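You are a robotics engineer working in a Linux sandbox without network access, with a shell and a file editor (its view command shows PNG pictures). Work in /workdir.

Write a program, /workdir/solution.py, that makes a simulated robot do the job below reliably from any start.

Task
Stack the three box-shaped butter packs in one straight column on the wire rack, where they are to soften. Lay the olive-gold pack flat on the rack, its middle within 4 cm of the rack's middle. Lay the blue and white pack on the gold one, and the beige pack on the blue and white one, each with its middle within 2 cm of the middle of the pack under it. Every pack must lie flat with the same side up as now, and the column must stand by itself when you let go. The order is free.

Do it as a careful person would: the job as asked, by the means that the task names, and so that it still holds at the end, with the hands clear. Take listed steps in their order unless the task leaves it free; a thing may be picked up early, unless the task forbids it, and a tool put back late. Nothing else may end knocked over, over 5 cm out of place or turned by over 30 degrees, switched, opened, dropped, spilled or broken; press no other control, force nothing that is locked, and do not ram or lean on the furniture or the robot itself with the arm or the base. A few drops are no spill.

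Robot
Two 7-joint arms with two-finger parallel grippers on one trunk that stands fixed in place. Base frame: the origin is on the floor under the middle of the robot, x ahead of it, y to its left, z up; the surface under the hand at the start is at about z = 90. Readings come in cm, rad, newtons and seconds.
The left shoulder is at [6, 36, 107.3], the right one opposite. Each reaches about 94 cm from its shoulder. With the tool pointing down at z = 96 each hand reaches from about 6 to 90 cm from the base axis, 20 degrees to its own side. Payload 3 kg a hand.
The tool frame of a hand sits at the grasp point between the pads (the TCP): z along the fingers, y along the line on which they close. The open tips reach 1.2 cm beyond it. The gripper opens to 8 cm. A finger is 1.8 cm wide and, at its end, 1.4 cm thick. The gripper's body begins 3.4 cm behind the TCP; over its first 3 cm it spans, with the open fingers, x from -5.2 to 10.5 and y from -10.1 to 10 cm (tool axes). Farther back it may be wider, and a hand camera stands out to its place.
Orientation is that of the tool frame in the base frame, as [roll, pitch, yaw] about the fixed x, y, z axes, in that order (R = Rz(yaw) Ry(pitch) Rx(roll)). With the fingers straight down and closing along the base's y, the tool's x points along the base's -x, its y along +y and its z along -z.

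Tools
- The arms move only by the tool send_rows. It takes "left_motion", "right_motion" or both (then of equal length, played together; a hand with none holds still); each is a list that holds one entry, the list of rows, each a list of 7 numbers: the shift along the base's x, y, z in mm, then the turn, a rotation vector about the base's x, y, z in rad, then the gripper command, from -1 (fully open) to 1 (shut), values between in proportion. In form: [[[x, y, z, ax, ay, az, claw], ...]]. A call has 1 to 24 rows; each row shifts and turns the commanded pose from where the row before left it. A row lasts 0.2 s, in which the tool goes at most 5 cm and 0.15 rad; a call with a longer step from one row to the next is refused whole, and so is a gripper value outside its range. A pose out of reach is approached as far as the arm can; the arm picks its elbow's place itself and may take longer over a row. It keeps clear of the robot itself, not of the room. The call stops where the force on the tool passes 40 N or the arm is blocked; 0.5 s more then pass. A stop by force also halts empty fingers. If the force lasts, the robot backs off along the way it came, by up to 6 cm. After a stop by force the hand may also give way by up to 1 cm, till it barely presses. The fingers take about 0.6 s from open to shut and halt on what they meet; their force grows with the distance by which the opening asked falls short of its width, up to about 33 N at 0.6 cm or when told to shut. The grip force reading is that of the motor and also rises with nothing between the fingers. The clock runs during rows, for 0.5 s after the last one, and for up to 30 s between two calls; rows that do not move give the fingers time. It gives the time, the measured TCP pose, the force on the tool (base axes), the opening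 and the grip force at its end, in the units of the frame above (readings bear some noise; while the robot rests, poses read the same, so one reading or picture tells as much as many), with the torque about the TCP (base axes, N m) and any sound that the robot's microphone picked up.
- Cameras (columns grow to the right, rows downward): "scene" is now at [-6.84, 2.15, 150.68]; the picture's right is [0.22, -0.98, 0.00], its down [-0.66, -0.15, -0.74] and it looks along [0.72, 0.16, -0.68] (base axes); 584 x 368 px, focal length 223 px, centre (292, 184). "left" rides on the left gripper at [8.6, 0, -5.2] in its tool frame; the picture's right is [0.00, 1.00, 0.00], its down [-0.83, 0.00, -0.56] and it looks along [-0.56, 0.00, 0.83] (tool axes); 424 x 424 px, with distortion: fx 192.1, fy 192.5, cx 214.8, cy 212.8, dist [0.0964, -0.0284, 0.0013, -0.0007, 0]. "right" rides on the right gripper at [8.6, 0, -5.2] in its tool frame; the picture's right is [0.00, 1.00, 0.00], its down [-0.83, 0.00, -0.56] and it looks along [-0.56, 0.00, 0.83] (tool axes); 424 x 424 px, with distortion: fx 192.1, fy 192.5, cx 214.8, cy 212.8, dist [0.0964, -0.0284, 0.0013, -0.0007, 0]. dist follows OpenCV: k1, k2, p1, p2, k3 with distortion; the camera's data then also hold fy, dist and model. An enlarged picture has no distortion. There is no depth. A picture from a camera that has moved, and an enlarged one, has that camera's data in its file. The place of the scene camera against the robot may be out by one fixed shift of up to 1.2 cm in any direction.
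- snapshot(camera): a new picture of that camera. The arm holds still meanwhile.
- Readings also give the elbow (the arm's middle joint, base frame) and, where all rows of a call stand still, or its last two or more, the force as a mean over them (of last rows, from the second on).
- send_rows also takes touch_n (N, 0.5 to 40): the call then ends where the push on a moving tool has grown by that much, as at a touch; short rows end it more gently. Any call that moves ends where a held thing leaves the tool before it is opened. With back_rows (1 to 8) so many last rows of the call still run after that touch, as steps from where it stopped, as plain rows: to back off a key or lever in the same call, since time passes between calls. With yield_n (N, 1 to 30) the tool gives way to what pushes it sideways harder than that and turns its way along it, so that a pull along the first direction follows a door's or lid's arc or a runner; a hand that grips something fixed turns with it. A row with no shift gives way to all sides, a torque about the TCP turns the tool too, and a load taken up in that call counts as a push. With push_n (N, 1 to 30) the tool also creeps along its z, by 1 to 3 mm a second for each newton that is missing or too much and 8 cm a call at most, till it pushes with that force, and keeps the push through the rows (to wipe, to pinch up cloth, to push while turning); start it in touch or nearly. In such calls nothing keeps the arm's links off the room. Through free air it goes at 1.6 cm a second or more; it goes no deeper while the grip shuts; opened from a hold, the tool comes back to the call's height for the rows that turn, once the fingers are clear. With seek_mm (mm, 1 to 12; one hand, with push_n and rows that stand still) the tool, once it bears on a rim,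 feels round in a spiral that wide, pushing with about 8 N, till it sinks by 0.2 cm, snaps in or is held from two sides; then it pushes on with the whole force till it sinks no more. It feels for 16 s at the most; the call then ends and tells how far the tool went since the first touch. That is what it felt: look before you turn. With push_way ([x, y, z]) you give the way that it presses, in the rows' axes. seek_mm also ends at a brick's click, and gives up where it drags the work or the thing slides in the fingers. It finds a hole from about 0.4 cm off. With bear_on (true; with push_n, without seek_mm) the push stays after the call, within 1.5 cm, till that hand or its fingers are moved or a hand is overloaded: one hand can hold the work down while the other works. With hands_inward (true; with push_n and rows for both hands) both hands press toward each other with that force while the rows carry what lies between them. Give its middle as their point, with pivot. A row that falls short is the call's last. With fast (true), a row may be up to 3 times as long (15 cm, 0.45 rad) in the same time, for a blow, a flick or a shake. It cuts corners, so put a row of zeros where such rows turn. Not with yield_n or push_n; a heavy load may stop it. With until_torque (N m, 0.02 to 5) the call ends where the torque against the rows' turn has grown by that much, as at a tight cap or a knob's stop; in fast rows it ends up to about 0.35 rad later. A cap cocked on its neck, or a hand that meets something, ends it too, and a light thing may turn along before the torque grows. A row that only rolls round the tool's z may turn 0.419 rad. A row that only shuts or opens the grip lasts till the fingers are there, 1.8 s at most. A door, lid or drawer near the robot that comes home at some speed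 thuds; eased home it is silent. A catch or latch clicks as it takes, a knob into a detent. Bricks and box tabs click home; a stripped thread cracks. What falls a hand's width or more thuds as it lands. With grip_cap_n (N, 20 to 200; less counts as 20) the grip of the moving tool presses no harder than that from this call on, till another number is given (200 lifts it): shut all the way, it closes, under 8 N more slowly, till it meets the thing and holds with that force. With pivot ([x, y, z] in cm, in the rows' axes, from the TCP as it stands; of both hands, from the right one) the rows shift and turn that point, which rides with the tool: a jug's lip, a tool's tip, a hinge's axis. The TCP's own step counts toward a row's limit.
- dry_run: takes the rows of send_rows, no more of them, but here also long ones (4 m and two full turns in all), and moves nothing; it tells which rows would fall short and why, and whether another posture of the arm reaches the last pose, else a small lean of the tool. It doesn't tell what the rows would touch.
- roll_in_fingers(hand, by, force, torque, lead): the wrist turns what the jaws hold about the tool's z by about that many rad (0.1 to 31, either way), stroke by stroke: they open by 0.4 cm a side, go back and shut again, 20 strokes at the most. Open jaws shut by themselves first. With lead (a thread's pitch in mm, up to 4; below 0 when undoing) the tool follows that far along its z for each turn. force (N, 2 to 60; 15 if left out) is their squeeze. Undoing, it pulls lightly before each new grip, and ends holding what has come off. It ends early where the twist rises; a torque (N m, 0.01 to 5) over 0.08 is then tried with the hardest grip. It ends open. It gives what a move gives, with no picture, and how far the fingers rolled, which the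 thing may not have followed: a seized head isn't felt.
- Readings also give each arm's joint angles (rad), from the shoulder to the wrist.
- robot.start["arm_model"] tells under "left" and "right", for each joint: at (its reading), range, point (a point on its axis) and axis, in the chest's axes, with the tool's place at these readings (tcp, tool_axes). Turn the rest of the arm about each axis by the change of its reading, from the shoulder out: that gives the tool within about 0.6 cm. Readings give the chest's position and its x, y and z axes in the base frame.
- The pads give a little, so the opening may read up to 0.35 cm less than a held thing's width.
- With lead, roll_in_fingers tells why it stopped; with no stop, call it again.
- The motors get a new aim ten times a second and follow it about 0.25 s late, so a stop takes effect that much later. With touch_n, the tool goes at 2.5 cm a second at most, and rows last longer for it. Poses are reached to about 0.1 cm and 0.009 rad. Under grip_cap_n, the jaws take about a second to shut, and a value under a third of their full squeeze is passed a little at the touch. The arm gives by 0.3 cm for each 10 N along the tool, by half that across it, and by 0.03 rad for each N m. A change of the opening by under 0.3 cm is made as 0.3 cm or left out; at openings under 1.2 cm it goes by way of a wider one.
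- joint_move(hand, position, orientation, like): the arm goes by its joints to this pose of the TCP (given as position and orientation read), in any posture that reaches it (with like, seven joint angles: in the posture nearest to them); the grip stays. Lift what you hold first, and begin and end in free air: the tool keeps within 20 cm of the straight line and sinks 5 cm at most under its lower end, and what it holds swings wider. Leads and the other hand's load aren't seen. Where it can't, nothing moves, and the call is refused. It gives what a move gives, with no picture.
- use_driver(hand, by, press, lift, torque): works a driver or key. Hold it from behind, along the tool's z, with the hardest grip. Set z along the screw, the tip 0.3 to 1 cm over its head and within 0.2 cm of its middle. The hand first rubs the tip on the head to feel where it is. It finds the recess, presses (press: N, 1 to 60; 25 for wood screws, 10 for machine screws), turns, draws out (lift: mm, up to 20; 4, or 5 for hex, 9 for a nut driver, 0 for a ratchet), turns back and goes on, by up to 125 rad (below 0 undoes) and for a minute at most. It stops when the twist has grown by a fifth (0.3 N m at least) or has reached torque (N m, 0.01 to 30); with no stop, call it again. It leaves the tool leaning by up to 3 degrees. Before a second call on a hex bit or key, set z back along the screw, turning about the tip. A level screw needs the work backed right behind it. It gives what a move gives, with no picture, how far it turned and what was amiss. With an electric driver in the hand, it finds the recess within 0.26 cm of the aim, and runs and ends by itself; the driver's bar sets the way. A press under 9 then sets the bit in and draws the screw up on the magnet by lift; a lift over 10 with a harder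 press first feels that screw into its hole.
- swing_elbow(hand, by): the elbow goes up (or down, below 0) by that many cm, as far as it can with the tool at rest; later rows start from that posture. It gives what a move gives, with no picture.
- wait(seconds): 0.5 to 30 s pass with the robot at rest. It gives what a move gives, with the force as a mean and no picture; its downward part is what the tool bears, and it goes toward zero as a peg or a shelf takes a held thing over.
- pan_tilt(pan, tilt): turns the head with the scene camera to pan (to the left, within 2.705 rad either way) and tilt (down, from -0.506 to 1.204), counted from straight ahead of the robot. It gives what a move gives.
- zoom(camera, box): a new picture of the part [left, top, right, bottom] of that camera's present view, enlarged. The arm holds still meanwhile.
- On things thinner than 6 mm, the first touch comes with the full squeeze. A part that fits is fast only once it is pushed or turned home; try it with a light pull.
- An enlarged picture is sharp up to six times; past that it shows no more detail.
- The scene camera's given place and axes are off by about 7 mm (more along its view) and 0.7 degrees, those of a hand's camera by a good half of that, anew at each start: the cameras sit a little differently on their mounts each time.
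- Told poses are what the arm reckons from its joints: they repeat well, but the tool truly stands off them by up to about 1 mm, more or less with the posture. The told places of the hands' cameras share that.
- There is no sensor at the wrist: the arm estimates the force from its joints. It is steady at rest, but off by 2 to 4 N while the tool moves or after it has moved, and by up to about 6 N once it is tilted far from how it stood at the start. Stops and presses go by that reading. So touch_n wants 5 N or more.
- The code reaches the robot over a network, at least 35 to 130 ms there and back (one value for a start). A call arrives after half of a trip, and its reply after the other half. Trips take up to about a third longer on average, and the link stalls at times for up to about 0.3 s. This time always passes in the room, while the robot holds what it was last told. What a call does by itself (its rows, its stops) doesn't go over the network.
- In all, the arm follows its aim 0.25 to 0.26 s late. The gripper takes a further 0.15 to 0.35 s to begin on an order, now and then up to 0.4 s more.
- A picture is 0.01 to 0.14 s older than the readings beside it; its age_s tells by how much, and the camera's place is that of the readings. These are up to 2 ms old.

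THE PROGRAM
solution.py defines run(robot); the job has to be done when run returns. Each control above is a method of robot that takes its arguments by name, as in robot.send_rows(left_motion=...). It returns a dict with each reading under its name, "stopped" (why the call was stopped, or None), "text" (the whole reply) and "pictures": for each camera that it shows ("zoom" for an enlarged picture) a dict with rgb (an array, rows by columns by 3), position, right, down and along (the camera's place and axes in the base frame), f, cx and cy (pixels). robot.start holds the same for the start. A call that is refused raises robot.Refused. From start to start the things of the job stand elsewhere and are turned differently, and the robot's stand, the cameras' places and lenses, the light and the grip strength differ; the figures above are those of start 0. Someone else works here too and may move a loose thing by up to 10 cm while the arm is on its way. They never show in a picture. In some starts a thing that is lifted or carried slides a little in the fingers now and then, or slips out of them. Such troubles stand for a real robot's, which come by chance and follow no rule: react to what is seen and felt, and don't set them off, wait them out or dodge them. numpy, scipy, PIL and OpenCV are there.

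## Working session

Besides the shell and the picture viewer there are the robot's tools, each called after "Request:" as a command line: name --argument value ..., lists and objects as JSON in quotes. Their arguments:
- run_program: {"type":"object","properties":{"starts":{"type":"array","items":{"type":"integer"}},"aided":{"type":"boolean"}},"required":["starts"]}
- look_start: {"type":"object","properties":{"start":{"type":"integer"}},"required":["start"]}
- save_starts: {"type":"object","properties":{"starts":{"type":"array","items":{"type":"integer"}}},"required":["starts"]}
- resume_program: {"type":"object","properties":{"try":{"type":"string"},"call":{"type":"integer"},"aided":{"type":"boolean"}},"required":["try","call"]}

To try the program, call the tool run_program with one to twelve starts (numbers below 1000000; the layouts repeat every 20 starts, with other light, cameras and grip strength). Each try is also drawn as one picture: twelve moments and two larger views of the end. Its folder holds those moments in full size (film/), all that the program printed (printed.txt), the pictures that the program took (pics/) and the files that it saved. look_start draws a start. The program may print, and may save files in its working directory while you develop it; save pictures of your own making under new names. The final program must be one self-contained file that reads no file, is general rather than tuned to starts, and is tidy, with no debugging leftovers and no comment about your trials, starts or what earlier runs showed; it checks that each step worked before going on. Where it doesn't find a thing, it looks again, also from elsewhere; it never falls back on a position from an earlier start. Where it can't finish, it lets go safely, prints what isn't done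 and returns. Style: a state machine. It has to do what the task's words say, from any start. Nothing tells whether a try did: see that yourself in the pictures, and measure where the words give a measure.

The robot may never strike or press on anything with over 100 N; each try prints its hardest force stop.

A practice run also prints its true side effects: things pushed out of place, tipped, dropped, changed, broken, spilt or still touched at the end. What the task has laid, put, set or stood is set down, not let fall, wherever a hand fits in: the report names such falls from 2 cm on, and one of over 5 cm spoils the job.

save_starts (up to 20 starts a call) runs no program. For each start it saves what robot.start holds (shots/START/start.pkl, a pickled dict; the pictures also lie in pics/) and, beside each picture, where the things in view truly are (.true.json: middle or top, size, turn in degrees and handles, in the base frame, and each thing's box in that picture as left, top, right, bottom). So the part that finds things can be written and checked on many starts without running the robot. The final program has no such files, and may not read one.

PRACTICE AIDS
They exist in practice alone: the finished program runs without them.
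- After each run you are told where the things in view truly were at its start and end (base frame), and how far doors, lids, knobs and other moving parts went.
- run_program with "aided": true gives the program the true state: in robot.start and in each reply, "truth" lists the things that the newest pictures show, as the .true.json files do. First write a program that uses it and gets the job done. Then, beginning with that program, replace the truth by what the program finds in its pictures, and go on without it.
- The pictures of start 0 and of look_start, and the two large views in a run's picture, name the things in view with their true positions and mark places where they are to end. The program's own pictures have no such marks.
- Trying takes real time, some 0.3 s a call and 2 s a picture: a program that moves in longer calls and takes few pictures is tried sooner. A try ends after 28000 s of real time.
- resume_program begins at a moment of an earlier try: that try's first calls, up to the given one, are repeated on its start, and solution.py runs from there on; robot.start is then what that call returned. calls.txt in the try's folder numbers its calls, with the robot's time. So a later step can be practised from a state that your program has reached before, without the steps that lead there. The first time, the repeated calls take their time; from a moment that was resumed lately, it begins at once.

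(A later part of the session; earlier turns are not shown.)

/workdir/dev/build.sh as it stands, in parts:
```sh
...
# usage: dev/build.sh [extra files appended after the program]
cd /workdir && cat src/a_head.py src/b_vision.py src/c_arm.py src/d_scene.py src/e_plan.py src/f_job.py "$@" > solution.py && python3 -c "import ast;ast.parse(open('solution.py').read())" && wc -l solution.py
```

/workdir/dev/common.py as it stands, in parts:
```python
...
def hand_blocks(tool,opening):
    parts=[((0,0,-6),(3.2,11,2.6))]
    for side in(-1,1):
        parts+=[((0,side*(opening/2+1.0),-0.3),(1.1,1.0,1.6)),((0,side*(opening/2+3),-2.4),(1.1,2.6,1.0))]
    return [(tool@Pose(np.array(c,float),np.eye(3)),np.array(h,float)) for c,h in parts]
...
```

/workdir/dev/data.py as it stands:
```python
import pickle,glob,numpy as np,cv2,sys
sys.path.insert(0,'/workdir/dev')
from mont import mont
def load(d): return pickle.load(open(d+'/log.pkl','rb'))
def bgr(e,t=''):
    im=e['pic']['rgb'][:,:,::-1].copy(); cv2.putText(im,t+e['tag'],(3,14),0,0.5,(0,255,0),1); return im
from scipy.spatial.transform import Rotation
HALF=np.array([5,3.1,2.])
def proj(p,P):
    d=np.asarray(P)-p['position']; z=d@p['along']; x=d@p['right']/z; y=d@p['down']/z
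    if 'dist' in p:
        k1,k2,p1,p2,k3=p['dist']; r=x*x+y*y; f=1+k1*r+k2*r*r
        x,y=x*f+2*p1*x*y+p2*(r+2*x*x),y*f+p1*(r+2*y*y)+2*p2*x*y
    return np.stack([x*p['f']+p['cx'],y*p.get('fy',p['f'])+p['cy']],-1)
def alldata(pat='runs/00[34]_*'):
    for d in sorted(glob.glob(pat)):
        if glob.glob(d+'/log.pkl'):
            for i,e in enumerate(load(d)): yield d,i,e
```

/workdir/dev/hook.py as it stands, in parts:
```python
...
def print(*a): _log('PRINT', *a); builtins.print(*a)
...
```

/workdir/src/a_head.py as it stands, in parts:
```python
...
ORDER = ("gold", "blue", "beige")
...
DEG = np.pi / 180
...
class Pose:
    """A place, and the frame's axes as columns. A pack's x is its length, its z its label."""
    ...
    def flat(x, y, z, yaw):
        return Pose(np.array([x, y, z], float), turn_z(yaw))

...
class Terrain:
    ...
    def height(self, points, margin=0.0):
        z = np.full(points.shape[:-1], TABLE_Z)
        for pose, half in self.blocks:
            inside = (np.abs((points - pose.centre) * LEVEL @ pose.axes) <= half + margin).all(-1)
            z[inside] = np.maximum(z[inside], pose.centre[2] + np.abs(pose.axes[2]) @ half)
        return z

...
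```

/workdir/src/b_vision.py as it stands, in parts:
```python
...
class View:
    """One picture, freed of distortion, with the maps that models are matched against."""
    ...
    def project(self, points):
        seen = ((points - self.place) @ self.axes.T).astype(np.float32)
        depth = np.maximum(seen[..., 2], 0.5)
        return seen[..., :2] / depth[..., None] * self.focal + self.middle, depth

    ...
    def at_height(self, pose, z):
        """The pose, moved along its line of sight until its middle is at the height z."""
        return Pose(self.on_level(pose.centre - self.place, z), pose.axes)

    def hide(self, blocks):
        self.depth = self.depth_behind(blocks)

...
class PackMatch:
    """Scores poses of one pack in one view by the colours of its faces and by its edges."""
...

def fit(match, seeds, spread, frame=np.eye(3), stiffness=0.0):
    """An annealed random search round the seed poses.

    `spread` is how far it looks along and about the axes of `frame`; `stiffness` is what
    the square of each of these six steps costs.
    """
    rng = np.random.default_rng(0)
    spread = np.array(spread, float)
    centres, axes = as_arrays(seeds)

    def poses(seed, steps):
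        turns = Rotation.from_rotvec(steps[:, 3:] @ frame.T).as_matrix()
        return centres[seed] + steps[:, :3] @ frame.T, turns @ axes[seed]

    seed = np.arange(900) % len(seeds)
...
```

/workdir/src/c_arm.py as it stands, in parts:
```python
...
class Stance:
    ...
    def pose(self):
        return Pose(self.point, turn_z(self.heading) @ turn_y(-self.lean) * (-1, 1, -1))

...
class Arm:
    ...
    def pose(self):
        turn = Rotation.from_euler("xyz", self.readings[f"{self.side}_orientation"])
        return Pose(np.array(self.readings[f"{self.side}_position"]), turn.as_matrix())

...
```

Request:
run_program --starts '[101,112,119,117]' --aided true

```text
start 101: the program ran to its end; ended at 197 s after 115 calls; force stops 0; side effects: none; picture: runs/010_start101/film.png
truly, at the start (base frame, cm): butter pack middle [51.0, -10.0, 92.0], turned -90.0 degrees; cooling rack top [60.2, 13.3, 91.8], turned 3.0 degrees; butter pack middle [64.0, -10.0, 92.0], turned -90.0 degrees; butter pack middle [77.0, -10.0, 92.0], turned -90.0 degrees; cooling rack middle [60.2, 13.3, 90.9], turned 3.0 degrees; clear cake box middle [55.2, 41.2, 91.8], turned -60.0 degrees; cake box lid middle [69.1, 49.2, 94.3], turned to 162.0 degrees (shut 0.0, open 162.0); pumpkin cake middle [82.3, 45.3, 92.5]
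truly, at the end (base frame, cm): butter pack middle [59.4, 13.5, 93.8], turned -90.0 degrees; cooling rack top [60.2, 13.3, 91.8], turned 3.0 degrees; butter pack middle [59.6, 13.6, 97.8], turned -90.0 degrees; butter pack middle [59.3, 13.5, 101.8], turned -87.0 degrees; clear cake box middle [55.2, 41.2, 91.8], turned -60.0 degrees; cake box lid middle [69.1, 49.2, 94.3], turned to 162.0 degrees (shut 0.0, open 162.0); cooling rack middle [60.2, 13.3, 90.9], turned 3.0 degrees; pumpkin cake middle [82.3, 45.3, 92.5]; paper square middle [83.3, 47.0, 90.1], its own corners [[78.4, 55.8, 90.0], [74.0, 43.9, 90.0], [88.7, 37.8, 90.0], [89.0, 51.7, 90.5]], 100% lying open
truly, parts that move: cake box lid turns from 0 (shut) to 162 (open) degrees: 162 at the start, 162 to 162 on the way, 162 at the end
carry: injected drop
The gold pack is set down at x = 59.3, y = 12.7.
carry: injected drop
The blue pack is set down at x = 59.5, y = 13.3.
carry: injected drop
grasp: the beige pack is not squarely between the fingers
The beige pack is set down at x = 59.3, y = 13.3.
The column stands on the rack.

start 112: the program ran to its end; ended at 1233 s after 458 calls; force stops 0; side effects: butter pack doesn't lie flat; picture: runs/010_start112/film.png
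truly, at the start (base frame, cm): butter pack middle [51.0, -10.0, 92.0], turned -90.0 degrees; cooling rack top [70.9, 15.5, 91.8], turned -7.0 degrees; butter pack middle [64.0, -10.0, 92.0], turned -90.0 degrees; butter pack middle [77.0, -10.0, 92.0], turned -90.0 degrees; cooling rack middle [70.9, 15.5, 90.9], turned -7.0 degrees; clear cake box middle [55.2, 41.2, 91.8], turned -60.0 degrees; cake box lid middle [69.1, 49.2, 94.3], turned to 162.0 degrees (shut 0.0, open 162.0); pumpkin cake middle [82.3, 45.3, 92.5]
truly, at the end (base frame, cm): butter pack middle [70.1, 15.9, 93.8], turned -110.0 degrees; butter pack middle [70.3, 16.0, 97.8], turned -110.0 degrees; butter pack middle [73.1, 0.1, 93.3], turned -92.0 degrees; clear cake box middle [55.2, 41.2, 91.8], turned -60.0 degrees; cake box lid middle [69.1, 49.2, 94.3], turned to 162.0 degrees (shut 0.0, open 162.0); cooling rack middle [70.9, 15.5, 90.9], turned -7.0 degrees; pumpkin cake middle [82.3, 45.3, 92.5]; paper square middle [83.3, 47.0, 90.1], its own corners [[78.4, 55.8, 90.0], [74.0, 43.9, 90.0], [88.7, 37.8, 90.0], [89.0, 51.7, 90.5]], 100% lying open
truly, parts that move: cake box lid turns from 0 (shut) to 162 (open) degrees: 162 at the start, 162 to 162 on the way, 162 at the end
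carry: injected drop
The gold pack is set down at x = 70.4, y = 16.5.
carry: injected drop
The blue pack is set down at x = 70.5, y = 16.6.
carry: injected drop
grasp: the fingers met something on their way round the beige pack
grasp: the fingers met something on their way round the beige pack
Not done, still to be stacked: beige.

start 119: the program ran to its end; ended at 286 s after 154 calls; force stops 0; side effects: none; picture: runs/010_start119/film.png
truly, at the start (base frame, cm): butter pack middle [51.0, -10.0, 92.0], turned -90.0 degrees; cooling rack top [66.4, 14.7, 91.8], turned 0.0 degrees; butter pack middle [64.0, -10.0, 92.0], turned -90.0 degrees; butter pack middle [77.0, -10.0, 92.0], turned -90.0 degrees; cooling rack middle [66.4, 14.7, 90.9], turned 0.0 degrees; clear cake box middle [55.2, 41.2, 91.8], turned -60.0 degrees; cake box lid middle [69.1, 49.2, 94.3], turned to 162.0 degrees (shut 0.0, open 162.0); pumpkin cake middle [82.3, 45.3, 92.5]
truly, at the end (base frame, cm): butter pack middle [65.8, 14.5, 93.8], turned -90.0 degrees; cooling rack top [66.4, 14.7, 91.8], turned 0.0 degrees; butter pack middle [65.9, 14.5, 97.8], turned -91.0 degrees; butter pack middle [66.0, 14.6, 101.8], turned -90.0 degrees; clear cake box middle [55.2, 41.2, 91.8], turned -60.0 degrees; cake box lid middle [69.1, 49.2, 94.3], turned to 162.0 degrees (shut 0.0, open 162.0); cooling rack middle [66.4, 14.7, 90.9], turned 0.0 degrees; pumpkin cake middle [82.3, 45.3, 92.5]; paper square middle [83.3, 47.0, 90.1], its own corners [[78.4, 55.8, 90.0], [74.0, 43.9, 90.0], [88.7, 37.8, 90.0], [89.0, 51.7, 90.5]], 100% lying open
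truly, parts that move: cake box lid turns from 0 (shut) to 162 (open) degrees: 162 at the start, 162 to 162 on the way, 162 at the end
carry: stopped in row 6 (left hand): the held thing left the tool; the commanded pose is now the measured one
carry: stopped in row 4 (left hand): the held thing left the tool; the commanded pose is now the measured one
carry: stopped in row 5 (left hand): the held thing left the tool; the commanded pose is now the measured one
carry: stopped in row 10 (left hand): the held thing left the tool; the commanded pose is now the measured one
The gold pack is set down at x = 65.8, y = 13.9.
carry: stopped in row 6 (left hand): the held thing left the tool; the commanded pose is now the measured one
The blue pack is set down at x = 65.9, y = 14.2.
carry: injected drop
grasp: the beige pack is not squarely between the fingers
grasp: the beige pack is not squarely between the fingers
grasp: the beige pack is not squarely between the fingers
The beige pack is set down at x = 66.0, y = 14.1.
The column stands on the rack.

start 117: the program ran to its end; ended at 374 s after 346 calls; force stops 0; side effects: none; picture: runs/010_start117/film.png
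truly, at the start (base frame, cm): butter pack middle [56.0, -10.0, 92.0], turned -90.0 degrees; cooling rack top [74.0, 13.5, 91.8], turned 7.0 degrees; butter pack middle [69.0, -10.0, 92.0], turned -90.0 degrees; butter pack middle [82.0, -10.0, 92.0], turned -90.0 degrees; clear cake box middle [60.2, 41.2, 91.8], turned -60.0 degrees; cooling rack middle [74.0, 13.5, 90.9], turned 7.0 degrees; cake box lid middle [74.0, 49.2, 94.3], turned to 162.0 degrees (shut 0.0, open 162.0)
truly, at the end (base frame, cm): butter pack middle [73.6, 12.6, 93.8], turned -121.0 degrees; cooling rack top [74.0, 13.5, 91.8], turned 7.0 degrees; butter pack middle [73.8, 12.7, 97.8], turned -121.0 degrees; butter pack middle [71.6, 11.2, 101.8], turned -120.0 degrees; clear cake box middle [60.2, 41.2, 91.8], turned -60.0 degrees; cake box lid middle [74.0, 49.2, 94.3], turned to 162.0 degrees (shut 0.0, open 162.0); cooling rack middle [74.0, 13.5, 90.9], turned 7.0 degrees
truly, parts that move: cake box lid turns from 0 (shut) to 162 (open) degrees: 162 at the start, 162 to 162 on the way, 162 at the end
carry: injected drop
Sliding the gold pack to where it can be gripped.
The gold pack is set down at x = 73.7, y = 12.8.
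carry: injected drop
The blue pack is set down at x = 74.1, y = 13.0.
carry: injected drop
Not done, still to be stacked: beige.
```

```bash
cd /workdir && cat > dev/lg.sh <<'E'
#!/bin/sh
# usage: lg.sh run  (compact log)
sed 's/stopped in row/row/; s/: the force on the tool changed by as much as was asked.* F \[/ TOUCH F[/; s/ turn \[.*missing/ miss/; s/set()//; s/: the held thing left.*/ SLIP/; s/slides False//; s/'"'"'//g' runs/$1/log.txt | grep -v cpu
E
chmod +x dev/lg.sh; dev/lg.sh 010_start112 | sed -n '/INJECT beige/,$p' | grep -v "fit gold\|fit rack\|fit blue" | sed "s/{gold: ([^)]*), blue: ([^)]*), /{/; s/ rack (.*//" | head -90 | cut -c1-170
```

```text
INJECT beige rim 0.8 [73.5,2.2,98.8 h82 l20]
PRINT carry: injected drop
 136.1 RECOVER
      truth [([70.1, 15.9, 93.8], -110.0, 0), ([70.3, 16.0, 97.8], -110.0, 0), ([73.1, 0.4, 93.4], -97.0, 17), ([70.9, 15.5, 90.9], -7.0, 0)]
      truth [([70.1, 15.9, 93.8], -110.0, 0), ([70.3, 16.0, 97.8], -110.0, 0), ([73.1, 0.4, 93.4], -97.0, 17), ([70.9, 15.5, 90.9], -7.0, 0)]
 138.0 SURVEY
      truth [([70.1, 15.9, 93.8], -110.0, 0), ([70.3, 16.0, 97.8], -110.0, 0), ([73.1, 0.4, 93.4], -97.0, 17), ([70.9, 15.5, 90.9], -7.0, 0)]
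   pic 26
     fit beige n1 (74.6,1.3,92.0 y71 t0) s0.79 q0.82 v1.00
     fit beige n1 (72.4,1.3,93.8 y72 t0) s0.78 q0.81 v1.00
     fit beige n2 (73.7,1.5,92.8 y81 t16) s0.87 q0.88 v1.00
    {beige: (73.7,1.5,92.8 y81 t16)}
 141.8 PLAN
    beige left [73.7,1.5,94.2 h81 l0] -> [70.0,17.0,102.1 h70 l0] onto blue  cost 0.87
 141.8 APPROACH
      truth [([70.1, 15.9, 93.8], -110.0, 0), ([70.3, 16.0, 97.8], -110.0, 0), ([73.1, 0.4, 93.4], -97.0, 17), ([70.9, 15.5, 90.9], -7.0, 0)]
   pic 27
     fit beige n1 (73.4,0.1,92.8 y84 t16) s0.81 q0.85 v1.00
     fit beige n1 (73.3,-0.3,92.0 y84 t0) s0.69 q0.72 v1.00
     fit beige n1 (73.3,-0.6,93.8 y83 t0) s0.71 q0.77 v1.00
     fit beige n2 (73.5,-0.3,93.4 y83 t19) s0.90 q0.91 v1.00
    {beige: (73.5,-0.3,93.4 y83 t19)}
 146.3 PLAN
    beige right [73.5,-0.3,94.4 h83 l20] -> [70.0,17.0,102.8 h70 l20] onto blue  cost 1.61
 146.3 APPROACH
      truth [([70.1, 15.9, 93.8], -110.0, 0), ([70.3, 16.0, 97.8], -110.0, 0), ([73.1, 0.4, 93.4], -97.0, 17), ([70.9, 15.5, 90.9], -7.0, 0)]
      truth [([70.1, 15.9, 93.8], -110.0, 0), ([70.3, 16.0, 97.8], -110.0, 0), ([73.1, 0.4, 93.4], -97.0, 17), ([70.9, 15.5, 90.9], -7.0, 0)]
   pic 28
     fit beige n1 (72.4,0.6,93.4 y83 t19) s0.77 q0.79 v1.00
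     fit beige n1 (72.7,0.8,92.0 y78 t0) s0.57 q0.61 v1.00
     fit beige n1 (72.5,1.9,93.8 y82 t0) s0.68 q0.72 v1.00
     fit beige n2 (72.3,2.5,92.2 y85 t34) s0.81 q0.84 v1.00
     fit beige n1 (72.4,0.6,93.4 y83 t19) s0.77 q0.79 v1.00
     fit beige n20 (71.8,0.4,92.0 y92 t0) s0.56 q0.60 v1.00
     fit beige n20 (71.6,7.3,92.0 y176 t0) s0.57 q0.59 v1.00
     fit beige n2 (73.0,5.0,92.0 y115 t0) s0.55 q0.58 v1.00
     fit beige n2 (81.8,6.3,92.0 y-9 t0) s0.57 q0.60 v1.00
     fit beige n20 (72.3,1.8,93.4 y86 t0) s0.67 q0.71 v1.00
     fit beige n20 (71.8,2.2,93.4 y96 t0) s0.60 q0.63 v1.00
     fit beige n20 (72.3,1.8,93.4 y86 t0) s0.67 q0.71 v1.00
     fit beige n20 (70.6,0.1,93.4 y161 t0) s0.54 q0.57 v1.00
     fit beige n1 (70.2,15.8,97.8 y-119 t0) s0.62 q0.76 v0.60
     fit beige n1 (78.3,19.5,93.8 y-138 t0) s0.56 q0.62 v0.80
     fit beige n1 (74.4,17.1,101.8 y-87 t0) s0.61 q0.64 v1.00
     fit beige n1 (72.6,2.8,92.0 y85 t0) s0.56 q0.59 v1.00
     fit beige n1 (72.4,1.9,93.8 y82 t0) s0.68 q0.72 v1.00
     fit beige n2 (72.3,2.6,92.1 y86 t34) s0.81 q0.84 v1.00
     fit beige n1 (72.6,2.8,92.0 y85 t0) s0.56 q0.59 v1.00
     fit beige n1 (72.4,1.9,93.8 y82 t0) s0.68 q0.72 v1.00
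     fit beige n2 (72.3,2.5,92.2 y85 t34) s0.81 q0.84 v1.00
     fit beige n1 (72.7,0.8,92.0 y78 t0) s0.57 q0.61 v1.00
     fit beige n1 (72.5,1.9,93.8 y82 t0) s0.68 q0.72 v1.00
     fit beige n2 (72.3,2.5,92.2 y85 t34) s0.81 q0.84 v1.00
    {beige: (72.5,1.9,93.8 y82 t0)}
 154.4 PLAN
    beige left [72.5,1.9,94.1 h82 l0] -> [70.0,17.0,102.1 h70 l0] onto blue  cost 0.86
 154.4 APPROACH
      truth [([70.1, 15.9, 93.8], -110.0, 0), ([70.3, 16.0, 97.8], -110.0, 0), ([73.1, 0.4, 93.4], -97.0, 17), ([70.9, 15.5, 90.9], -7.0, 0)]
      truth [([70.1, 15.9, 93.8], -110.0, 0), ([70.3, 16.0, 97.8], -110.0, 0), ([73.1, 0.4, 93.4], -97.0, 17), ([70.9, 15.5, 90.9], -7.0, 0)]
   pic 29
     fit beige n1 (73.3,-0.5,93.8 y84 t0) s0.73 q0.77 v1.00
     fit beige n1 (73.2,-0.4,92.0 y86 t0) s0.69 q0.72 v1.00
     fit beige n2 (73.4,-0.3,93.5 y84 t19) s0.89 q0.91 v1.00
    {beige: (73.4,-0.3,93.5 y84 t19)}
 165.4 PLAN
    beige right [73.4,-0.3,94.5 h84 l20] -> [70.0,17.0,102.8 h70 l20] onto blue  cost 1.61
 165.4 APPROACH
      truth [([70.1, 15.9, 93.8], -110.0, 0), ([70.3, 16.0, 97.8], -110.0, 0), ([73.1, 0.4, 93.4], -97.0, 17), ([70.9, 15.5, 90.9], -7.0, 0)]
      truth [([70.1, 15.9, 93.8], -110.0, 0), ([70.3, 16.0, 97.8], -110.0, 0), ([73.1, 0.4, 93.4], -97.0, 17), ([70.9, 15.5, 90.9], -7.0, 0)]
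   pic 30
     fit beige n1 (72.4,0.6,93.5 y84 t19) s0.77 q0.79 v1.00
     fit beige n1 (72.7,0.7,92.0 y78 t0) s0.57 q0.60 v1.00
     fit beige n1 (72.5,2.0,93.8 y82 t0) s0.68 q0.72 v1.00
     fit beige n2 (72.3,2.5,92.1 y85 t34) s0.80 q0.84 v1.00
     fit beige n1 (72.4,0.6,93.5 y84 t19) s0.77 q0.79 v1.00
     fit beige n20 (72.7,0.8,92.0 y78 t0) s0.57 q0.60 v1.00
     fit beige n20 (71.3,7.3,92.0 y-2 t0) s0.58 q0.60 v1.00
     fit beige n20 (72.6,2.7,92.0 y84 t0) s0.57 q0.60 v1.00
     fit beige n20 (74.1,0.3,92.0 y51 t0) s0.54 q0.57 v1.00
     fit beige n20 (72.3,1.9,93.5 y86 t0) s0.68 q0.71 v1.00
     fit beige n20 (72.3,1.9,93.5 y86 t0) s0.68 q0.71 v1.00
     fit beige n20 (72.2,1.9,93.5 y86 t0) s0.68 q0.71 v1.00
     fit beige n1 (74.2,4.5,93.5 y180 t0) s0.57 q0.60 v1.00
     fit beige n1 (72.5,14.0,97.8 y-140 t0) s0.62 q0.68 v0.75
     fit beige n1 (78.4,19.4,93.8 y-113 t0) s0.58 q0.61 v0.89
     fit beige n1 (72.9,16.3,101.8 y-91 t0) s0.65 q0.67 v1.00
     fit beige n1 (72.6,2.7,92.0 y84 t0) s0.57 q0.60 v1.00
     fit beige n1 (72.5,2.0,93.8 y82 t0) s0.68 q0.72 v1.00
     fit beige n2 (72.3,2.5,92.1 y85 t34) s0.80 q0.84 v1.00
     fit beige n1 (72.6,2.7,92.0 y84 t0) s0.57 q0.60 v1.00
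```

```bash
cd /workdir && dev/lg.sh 010_start117 | sed -n '/INJECT beige/,$p' | grep -v "fit gold\|fit rack\|n20" | awk '/truth/{if($0==last)next; last=$0}1' | sed "s/ rack (.*//; s/gold: ([^)]*), //; s/truth \[([^)]*), /truth /; s/, (\[74.0, 13.5, 90.9.*//" | head -75 | cut -c1-170;  dev/lg.sh 010_start117 | tail -22 | grep -v truth | cut -c1-150
```

```text
INJECT beige rim 3.3 [79.3,-2.7,98.1 h78 l20]
PRINT carry: injected drop
 151.6 RECOVER
      truth ([73.8, 12.7, 97.8], -121.0, 0), ([79.3, -2.6, 93.1], -100.0, 12)
 153.4 SURVEY
   pic 28
     fit blue n1 (73.2,11.8,97.8 y-120 t0) s0.79 q0.82 v1.00
     fit beige n1 (80.6,-3.3,92.0 y75 t0) s0.81 q0.83 v1.00
     fit beige n1 (78.1,-3.1,93.8 y77 t0) s0.78 q0.81 v1.00
     fit beige n2 (81.9,-3.2,91.1 y79 t12) s0.88 q0.89 v1.00
    {blue: (73.2,11.8,97.8 y-120 t0), beige: (80.6,-3.3,92.0 y75 t0)}
 157.2 PLAN
    beige right [80.6,-3.3,93.0 h75 l20] -> [73.2,11.8,102.8 h60 l20] onto blue  cost 1.63
 157.2 APPROACH
   pic 29
     fit beige n1 (79.7,-3.4,92.0 y76 t0) s0.62 q0.65 v1.00
     fit beige n1 (79.5,-2.2,93.8 y81 t0) s0.59 q0.63 v1.00
     fit beige n2 (79.4,-3.3,93.0 y81 t14) s0.81 q0.83 v1.00
    {blue: (73.2,11.8,97.8 y-120 t0), beige: (79.4,-3.3,93.0 y81 t14)}
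 163.0 PLAN
    beige right [79.4,-3.3,94.0 h81 l20] -> [73.2,11.8,102.8 h60 l20] onto blue  cost 1.07
 163.0 APPROACH
   pic 30
     fit beige n1 (79.4,-3.4,93.0 y81 t14) s0.80 q0.82 v1.00
     fit beige n1 (79.8,-3.5,92.0 y74 t0) s0.61 q0.65 v1.00
     fit beige n1 (79.4,-4.6,93.8 y85 t0) s0.57 q0.61 v1.00
     fit beige n2 (79.5,-3.3,92.9 y80 t13) s0.81 q0.82 v1.00
    {blue: (73.2,11.8,97.8 y-120 t0), beige: (79.5,-3.3,92.9 y80 t13)}
 165.3 GRASP
    send [79.4,-3.4,93.9 h80 l20] {touch_n: 8} None F [-1.9, 0.4, 2.4] op 8.0
   pic 31
     fit beige n1 (79.5,-3.4,93.1 y80 t13) s0.57 q0.63 v0.81
      truth ([73.8, 12.7, 97.8], -121.0, 0), ([79.5, -2.6, 93.1], -100.0, 12)
    held [ 0.13 -0.    1.09] 6.9 cam [ 0.62 -0.   -0.92] goal (73.2,11.8,101.8 y-120 t0)
 171.7 CARRY
      truth ([73.8, 12.7, 97.8], -121.0, 0), ([71.7, 11.1, 105.1], -120.0, 3)
 175.3 ALIGN
   pic 32
     fit beige n1 (71.7,10.2,105.0 y60 t2) s0.69 q0.73 v0.79
     fit blue n1 (73.5,11.9,97.8 y-120 t0) s0.51 q0.81 v0.29
    held [ 0.37 -0.    1.07] 6.9 cam [ 0.62 -0.   -0.92] goal (73.2,12.1,101.8 y-120 t0)
 175.3 CARRY
      truth ([73.8, 12.7, 97.8], -121.0, 0), ([71.5, 11.4, 105.1], -121.0, 4)
 176.9 ALIGN
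   pic 33
     fit beige n1 (71.5,10.6,105.0 y59 t2) s0.69 q0.74 v0.79
     fit blue n1 (73.9,11.9,97.8 y-121 t0) s0.52 q0.84 v0.30
    held [ 0.34 -0.    1.1 ] 6.9 cam [ 0.62 -0.   -0.92] goal (73.6,12.1,101.8 y-121 t0)
 176.9 CARRY
      truth ([73.8, 12.7, 97.8], -121.0, 0), ([71.8, 11.1, 105.2], -121.0, 4)
 178.5 ALIGN
   pic 34
     fit beige n1 (71.7,10.3,105.1 y59 t2) s0.69 q0.74 v0.79
     fit blue n1 (73.6,12.0,97.8 y-120 t0) s0.51 q0.82 v0.30
    held [ 0.44 -0.    1.07] 6.9 cam [ 0.62 -0.   -0.92] goal (73.3,12.1,101.8 y-120 t0)
 178.5 CARRY
      truth ([73.8, 12.7, 97.8], -121.0, 0), ([71.5, 11.3, 105.2], -121.0, 3)
 180.0 ALIGN
   pic 35
     fit beige n1 (71.5,10.5,105.1 y59 t1) s0.68 q0.74 v0.79
     fit blue n1 (73.5,12.0,97.8 y-121 t0) s0.51 q0.81 v0.31
    held [ 0.35 -0.    1.09] 6.9 cam [ 0.62 -0.   -0.92] goal (73.2,12.1,101.8 y-121 t0)
 180.0 CARRY
 181.7 ALIGN
   pic 36
     fit beige n1 (71.4,10.5,105.1 y59 t2) s0.68 q0.74 v0.79
     fit blue n1 (73.7,11.9,97.8 y-121 t0) s0.52 q0.82 v0.31
    held [ 0.35 -0.    1.1 ] 6.9 cam [ 0.62 -0.   -0.92] goal (73.5,12.1,101.8 y-121 t0)
 181.7 CARRY
      truth ([73.8, 12.7, 97.8], -121.0, 0), ([71.6, 11.2, 105.1], -120.0, 4)
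 183.2 ALIGN
   pic 37
     fit beige n1 (71.6,10.4,105.0 y60 t2) s0.68 q0.74 v0.79
     fit blue n1 (73.8,11.9,97.8 y-120 t0) s0.51 q0.82 v0.30
    held [ 0.34 -0.    1.08] 6.9 cam [ 0.62 -0.   -0.92] goal (73.5,12.1,101.8 y-120 t0)
 361.3 ALIGN
   pic 152
     fit beige n1 (71.6,10.5,105.0 y60 t2) s0.68 q0.73 v0.79
     fit blue n1 (73.4,11.9,97.8 y-120 t0) s0.51 q0.77 v0.33
    held [ 0.28 -0.    1.09] 6.9 cam [ 0.62 -0.   -0.92] goal (73.2,12.0,101.8 y-120 t0)
 361.3 CARRY
 362.8 ALIGN
   pic 153
     fit beige n1 (71.4,10.5,105.1 y60 t2) s0.69 q0.73 v0.79
     fit blue n1 (73.7,12.0,97.8 y-120 t0) s0.52 q0.83 v0.31
    held [ 0.31 -0.    1.08] 6.9 cam [ 0.62 -0.   -0.92] goal (73.5,12.1,101.8 y-120 t0)
 362.8 CARRY
 364.3 FINISH
    send [71.4,10.8,102.8 h59 l7] {touch_n: 6} row 12 (right hand) TOUCH F[-0.8, 0.3, -1.1] op 6.19
PRINT Not done, still to be stacked: beige.
```

```bash
cd /workdir && for d in runs/00[789]_* runs/010_start119; do n=$(grep -c "send.*left the tool" $d/log.txt); [ $n -gt 0 ] && echo $d $n $(grep "{'gold" $d/log.txt | grep -o "([^()]* t[1-9][0-9]*)" | uniq | head -8 | tr '\n' ' '); done; dev/lg.sh 010_start119 | sed -n '/INJECT beige/,$p' | grep -v "fit gold\|fit rack\|fit blue\|n20\|   pic" | awk '/truth/{if($0==last)next; last=$0}1' | sed "s/ rack (.*//; s/gold: ([^)]*), blue: ([^)]*), //; s/truth \[([^)]*), ([^)]*), /truth /; s/, (\[66.4, 14.7, 90.9.*//" | grep -B3 -A3 "GRASP" | cut -c1-140 | head -50
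```

```text
runs/007_start0 3
runs/008_start18 3 (61.7,22.6,101.6 y-79 t59) (61.1,22.5,102.0 y-83 t60) (59.2,11.2,91.6 y93 t42)
runs/008_start2 3
runs/008_start6 2
runs/009_start109 7
runs/009_start113 1
runs/009_start115 1
runs/009_start116 2
runs/010_start119 5 (56.4,-2.0,92.9 y-97 t10) (72.5,-1.2,92.8 y83 t12) (72.7,-0.7,93.0 y90 t22) (72.7,-0.8,93.1 y90 t22) (72.7,-1.2,92.7 y82 t11) (72.7,-1.1,93.0 y90 t17) (72.7,-1.2,92.7 y83 t11) (72.6,-1.0,93.1 y90 t20)
     fit beige n1 (72.7,-0.7,93.8 y90 t0) s0.71 q0.74 v1.00
     fit beige n2 (72.7,-0.8,93.1 y90 t22) s0.88 q0.90 v1.00
    {beige: (72.7,-0.8,93.1 y90 t22)}
 193.5 GRASP
    send [72.7,-0.8,93.7 h91 l10] {touch_n: 8} None F [1.0, 1.5, 0.6] op 7.98
     fit beige n1 (72.9,0.5,94.4 y92 t22) s0.53 q0.65 v0.65
PRINT grasp: the beige pack is not squarely between the fingers
--
     fit beige n1 (73.0,0.8,92.0 y83 t0) s0.57 q0.59 v1.00
     fit beige n2 (72.8,0.3,92.3 y91 t30) s0.81 q0.85 v1.00
    {beige: (72.7,-0.5,93.8 y91 t0)}
 215.7 GRASP
    send [72.7,-0.5,94.9 h91 l20] {touch_n: 8} None F [0.0, 2.6, 2.4] op 7.98
     fit beige n1 (72.6,0.2,94.3 y90 t0) s0.60 q0.64 v0.84
PRINT grasp: the beige pack is not squarely between the fingers
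--
     fit beige n1 (72.7,-0.8,93.8 y90 t0) s0.70 q0.73 v1.00
     fit beige n2 (72.7,-0.8,93.1 y90 t23) s0.88 q0.90 v1.00
    {beige: (72.7,-0.8,93.1 y90 t23)}
 237.8 GRASP
    send [72.7,-0.8,93.8 h90 l10] {touch_n: 8} None F [1.2, 1.2, 2.2] op 7.98
     fit beige n1 (72.9,0.5,94.5 y92 t23) s0.53 q0.65 v0.65
PRINT grasp: the beige pack is not squarely between the fingers
--
     fit beige n1 (72.6,0.3,93.8 y95 t0) s0.64 q0.67 v1.00
     fit beige n2 (72.6,-0.9,93.2 y90 t13) s0.87 q0.88 v1.00
    {beige: (72.6,-0.9,93.2 y90 t13)}
 265.9 GRASP
    send [72.6,-1.0,93.4 h-90 l0] {touch_n: 8} None F [0.6, 0.3, -2.1] op 7.98
     fit beige n1 (72.5,-1.0,93.3 y90 t13) s0.75 q0.83 v0.81
      truth ([72.6, -0.5, 93.3], -90.0, 15)
```

```bash
cd /workdir && python3 - <<'E'
def sub(f,a,b):
    s=open(f).read(); assert s.count(a)==1,(f,a,s.count(a)); open(f,'w').write(s.replace(a,b))
sub('src/b_vision.py','''def fit(match, seeds, spread, frame=np.eye(3), stiffness=0.0):''','''def fit(match, seeds, spread, frame=np.eye(3), stiffness=0.0, floor=None):''')
sub('src/b_vision.py','''    the square of each of these six steps costs.
''','''    the square of each of these six steps costs. With `floor`, the model's lowest corner
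    stays at that height.
''')
sub('src/b_vision.py','''        turns = Rotation.from_rotvec(steps[:, 3:] @ frame.T).as_matrix()
        return centres[seed] + steps[:, :3] @ frame.T, turns @ axes[seed]
''','''        moved = centres[seed] + steps[:, :3] @ frame.T
        turned = Rotation.from_rotvec(steps[:, 3:] @ frame.T).as_matrix() @ axes[seed]
        if floor is not None:
            moved[:, 2] = floor + np.abs(turned[:, 2]) @ match.half
        return moved, turned
''')
E
cat > dev/t_tilt.py <<'E'
from common import *
import re,sys
def cases():
    for d in sorted(glob.glob(sys.argv[1])):
        L=open(d+'/log.txt').read().split('\n'); P=load(d); seen=set(); T=None
        for l in L:
            if 'truth [' in l:
                t=eval(l.split('truth')[1])
                if len(t)==4: T=t
            m=re.match(r'   pic (\d+)',l)
            if m and T:
                e=P[int(m.group(1))]
                for k,(c,yaw,tilt) in zip(ORDER,[t for t in T if t[0][2]>91.5]):
                    if tilt>6 and c[2]<95 and e['tag'] in('survey','approach'):
                        key=(k,e['tag'],tuple(np.round(np.array(e['pic']['position'])/2)),tuple(np.round(c)))
                        if key not in seen: seen.add(key); yield d,int(m.group(1)),e,k,np.array(c),yaw,tilt
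def mk(e):
    v=View(e['pic'],e['shift'],e['turn'])
    if 'dist' in e['pic']:
        s=min(('left','right'),key=lambda s:np.linalg.norm(np.array(e['r'][s][s+'_position'])-v.place)); r=e['r'][s]
        v.hide(hand_blocks(Pose(np.array(r[s+'_position']),Rotation.from_euler('xyz',r[s+'_orientation']).as_matrix()),r[s+'_opening']))
    return v
def one(c):
    d,i,e,k,c,yaw,tilt=c; v=mk(e); m=PackMatch(v,k); fl=Pose.flat(*c,yaw*DEG)
    if v.project(c)[0].min()<0 or v.project(c)[0].max()>600: return ''
    F=[fit(m,[v.at_height(fl,z)],(1.5,1.5,0,0,0,.15)) for z in(92,93.8)]
    a=fit(m,[fl],(1.5,1.5,1,.35,.35,.2)); b=fit(m,[fl],(1.5,1.5,0,.35,.35,.2),floor=90); g=fit(m,[fl],(1.5,1.5,0,.35,.35,.2),stiffness=np.array([0,0,0,.3,.3,0]),floor=90)
    s=lambda f:f'{(f.pose.centre-c).round(1)} t{f.pose.tilt/DEG:.0f} s{f.score:.2f}'
    return f"{d[9:]} {i} {e['tag'][:3]} {k} t{tilt} flat {F[0].score:.2f} {F[1].score:.2f} | {s(a)} | {s(b)} | {s(g)}"
if __name__=='__main__': print('\n'.join(x for x in mp.Pool(2).map(one,list(cases())) if x))
E
OMP_NUM_THREADS=1 python3 dev/t_tilt.py 'runs/010_*'
```

```text
start101 6 sur gold t13 flat 0.81 0.80 | [ 0.1 -0.3 -0.2] t7 s0.83 | [ 0.3 -0.2 -0.5] t7 s0.83 | [ 0.4 -0.3 -0.6] t6 s0.83
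start101 7 app gold t13 flat 0.60 0.61 | [ 0.2  0.  -0.6] t30 s0.79 | [ 0.1 -0.4  0. ] t13 s0.77 | [ 0.1 -0.4  0.1] t13 s0.76
start101 13 app gold t13 flat 0.62 0.62 | [ 0.2  0.2 -0.8] t31 s0.80 | [ 0.  -0.6  0.3] t14 s0.79 | [ 0.2 -0.4  0.1] t12 s0.76
start101 23 sur blue t13 flat 0.87 0.85 | [ 0.4 -0.3 -0.7] t9 s0.90 | [-0.2 -0.2 -0.2] t9 s0.90 | [-0.1 -0.3 -0.3] t8 s0.89
start101 24 app blue t13 flat 0.57 0.59 | [ 0.  -0.3 -0.2] t14 s0.81 | [ 0.  -0.5  0. ] t14 s0.81 | [ 0.1 -0.5 -0. ] t13 s0.79
start101 25 app blue t13 flat 0.62 0.68 | [ 0.5  0.4 -0.4] t27 s0.87 | [ 0.1 -0.5  0. ] t14 s0.86 | [ 0.1 -0.5  0. ] t13 s0.84
start101 31 sur beige t13 flat 0.83 0.82 | [-0.1 -0.1 -0.3] t8 s0.87 | [-0.  -0.1 -0.4] t8 s0.87 | [-0.  -0.2 -0.4] t8 s0.86
start101 32 app beige t13 flat 0.60 0.66 | [ 0.   0.2 -0.1] t25 s0.86 | [-0.   0.1  0.3] t17 s0.80 | [-0.   0.1  0.2] t17 s0.77
start101 33 app beige t13 flat 0.62 0.70 | [ 0.   0.1 -0.5] t21 s0.87 | [ 0.  -0.4  0. ] t14 s0.83 | [-0.  -0.   0.2] t16 s0.79
start101 36 app beige t13 flat 0.58 0.62 | [-0.1 -0.3 -0.2] t15 s0.78 | [-0.1 -0.3 -0.1] t11 s0.77 | [-0.  -0.3 -0.1] t11 s0.76
start101 37 app beige t13 flat 0.65 0.73 | [ 0.1 -0.4  0.2] t15 s0.90 | [ 0.  -0.4  0.1] t15 s0.90 | [ 0.  -0.4  0.1] t14 s0.88
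start112 7 sur gold t14 flat 0.77 0.74 | [ 1.   0.9 -0.9] t13 s0.83 | [-0.2  1.2  0.1] t14 s0.83 | [ 0.3  0.9 -0.4] t9 s0.82
start112 8 app gold t14 flat 0.65 0.69 | [-0.   0.7 -0. ] t13 s0.80 | [-0.1  0.7 -0.1] t13 s0.79 | [-0.1  0.7 -0.1] t13 s0.78
start112 9 app gold t14 flat 0.65 0.68 | [0.  0.8 0. ] t13 s0.79 | [-0.   0.7 -0.1] t13 s0.79 | [-0.   0.7 -0.1] t13 s0.77
start112 15 sur blue t13 flat 0.83 0.81 | [ 0.9  0.9 -0.9] t11 s0.91 | [-0.2  0.9 -0.1] t12 s0.91 | [-0.   0.8 -0.3] t9 s0.90
start112 16 app blue t13 flat 0.61 0.56 | [-0.8  0.7 -0.3] t14 s0.82 | [-0.7  0.4 -0. ] t13 s0.79 | [-0.7  0.4 -0. ] t13 s0.77
start112 17 app blue t13 flat 0.61 0.55 | [-0.8  0.7 -0.3] t14 s0.81 | [-0.8  0.5 -0. ] t13 s0.77 | [-0.8  0.4 -0. ] t13 s0.76
start112 18 app blue t13 flat 0.68 0.78 | [-0.3  0.7  0.1] t13 s0.85 | [-0.1  0.7 -0. ] t13 s0.87 | [-0.1  0.7 -0. ] t12 s0.85
start112 19 app blue t13 flat 0.67 0.78 | [-0.1  0.7 -0. ] t12 s0.87 | [-0.1  0.7 -0. ] t12 s0.87 | [-0.1  0.7 -0. ] t12 s0.86
start112 26 sur beige t17 flat 0.79 0.78 | [ 1.1  1.1 -0.9] t17 s0.87 | [-0.1  1.2 -0.1] t16 s0.87 | [ 0.2  0.9 -0.4] t11 s0.86
start112 27 app beige t17 flat 0.69 0.71 | [ 0.3 -0.7  0. ] t18 s0.91 | [ 0.2 -0.7  0.1] t17 s0.91 | [ 0.3 -0.8  0.1] t16 s0.88
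start112 28 app beige t17 flat 0.57 0.68 | [-0.8  2.1 -1.2] t34 s0.81 | [-0.7  0.3  0. ] t18 s0.79 | [-0.8  0.6 -0.2] t14 s0.76
start112 29 app beige t17 flat 0.69 0.73 | [ 0.3 -0.7  0.1] t19 s0.89 | [ 0.2 -0.7  0.1] t19 s0.89 | [ 0.3 -0.7  0.1] t17 s0.86
start112 31 app beige t17 flat 0.70 0.72 | [ 0.3 -0.7  0.1] t17 s0.89 | [ 0.3 -0.7  0.1] t17 s0.89 | [ 0.3 -0.7  0.1] t16 s0.87
start112 39 app beige t17 flat 0.58 0.69 | [-0.5  1.4 -0.6] t32 s0.83 | [-0.8  0.3 -0. ] t17 s0.79 | [-0.8  0.5 -0.2] t14 s0.77
start112 41 app beige t16 flat 0.69 0.71 | [ 0.3 -0.7  0.1] t17 s0.90 | [ 0.2 -0.6  0.1] t17 s0.90 | [ 0.2 -0.7  0.1] t15 s0.88
start112 47 app beige t15 flat 0.63 0.67 | [-0.2  0.6 -0.1] t13 s0.86 | [-0.2  0.6 -0.1] t14 s0.86 | [-0.2  0.6 -0.1] t13 s0.85
start112 61 app beige t15 flat 0.63 0.65 | [-0.2  0.6 -0.1] t13 s0.86 | [-0.2  0.6 -0.1] t14 s0.86 | [-0.2  0.6 -0.1] t13 s0.84
start112 139 app beige t15 flat 0.63 0.62 | [-0.2  0.6 -0.1] t14 s0.86 | [-0.2  0.6 -0.1] t13 s0.86 | [-0.2  0.6 -0.1] t13 s0.84
start117 7 sur gold t12 flat 0.78 0.75 | [ 0.8 -0.4 -0.7] t9 s0.81 | [ 0.4 -0.4 -0.4] t9 s0.81 | [ 0.5 -0.5 -0.4] t8 s0.81
start117 8 app gold t12 flat 0.79 0.63 | [-0.2 -0.2 -0.5] t9 s0.84 | [-0.2 -0.3 -0.5] t7 s0.83 | [-0.2 -0.3 -0.5] t7 s0.83
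start117 18 sur blue t12 flat 0.83 0.82 | [ 0.4 -0.6 -0.6] t11 s0.91 | [-0.2 -0.5 -0.1] t10 s0.91 | [-0.2 -0.5 -0.1] t10 s0.90
start117 19 app blue t12 flat 0.65 0.74 | [ 0.3 -0.1 -0. ] t15 s0.91 | [ 0.2 -0.2  0.1] t13 s0.91 | [ 0.2 -0.2  0.1] t12 s0.89
start117 20 app blue t12 flat 0.72 0.72 | [0.1 0.6 0.2] t11 s0.88 | [0.1 0.6 0.1] t12 s0.88 | [ 0.1  0.6 -0. ] t11 s0.87
start117 21 app blue t12 flat 0.69 0.71 | [0.  0.6 0.1] t11 s0.89 | [0.1 0.6 0. ] t12 s0.88 | [ 0.1  0.6 -0. ] t11 s0.87
start117 28 sur beige t12 flat 0.81 0.78 | [ 0.4 -0.6 -0.6] t11 s0.87 | [-0.5 -0.5 -0. ] t11 s0.87 | [-0.3 -0.6 -0.1] t10 s0.86
start117 29 app beige t12 flat 0.62 0.59 | [ 0.  -0.7 -0.1] t14 s0.81 | [ 0.1 -0.8  0. ] t12 s0.80 | [ 0.1 -0.8 -0. ] t11 s0.78
start117 30 app beige t12 flat 0.61 0.60 | [ 0.2 -0.7 -0.2] t13 s0.81 | [ 0.2 -0.9 -0. ] t13 s0.79 | [ 0.2 -0.9 -0. ] t12 s0.78
start119 15 sur gold t13 flat 0.82 0.79 | [ 0.1 -0.4 -0.3] t11 s0.85 | [ 0.2 -0.4 -0.3] t10 s0.85 | [ 0.4 -0.7 -0.5] t7 s0.84
start119 16 app gold t13 flat 0.60 0.57 | [ 0.5  0.8 -1. ] t26 s0.79 | [ 0.5 -0.4  0.1] t14 s0.72 | [ 0.5 -0.3  0.1] t14 s0.70
start119 31 sur beige t16 flat 0.80 0.78 | [ 0.3 -0.7 -0.5] t12 s0.86 | [-0.1 -0.7 -0.2] t12 s0.86 | [ 0.1 -0.8 -0.4] t9 s0.85
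start119 32 app beige t16 flat 0.59 0.71 | [ 0.4  0.  -0.6] t24 s0.85 | [ 0.3 -0.5  0.5] t23 s0.82 | [ 0.3 -0.6 -0. ] t15 s0.80
start119 33 app beige t16 flat 0.60 0.71 | [ 0.4 -0.3 -0.3] t22 s0.87 | [ 0.3 -0.6  0.5] t22 s0.86 | [ 0.4 -0.2 -0. ] t16 s0.80
start119 37 app beige t16 flat 0.58 0.65 | [ 1.3  2.  -1.9] t36 s0.79 | [ 0.3 -0.5 -0.2] t13 s0.77 | [ 0.3 -0.5 -0.2] t13 s0.76
start119 38 app beige t16 flat 0.57 0.69 | [ 0.5  1.1 -1.2] t31 s0.79 | [ 0.4 -0.7  0. ] t16 s0.78 | [ 0.5 -0.7 -0. ] t16 s0.75
start119 43 app beige t16 flat 0.60 0.71 | [ 0.4 -0.4 -0.2] t20 s0.89 | [ 0.3 -0.6  0.2] t18 s0.86 | [ 0.3 -0.6  0.2] t18 s0.83
start119 49 app beige t16 flat 0.65 0.64 | [ 0.3 -0.4 -0.1] t13 s0.87 | [ 0.3 -0.4 -0.2] t13 s0.87 | [ 0.3 -0.5 -0.2] t13 s0.85
```

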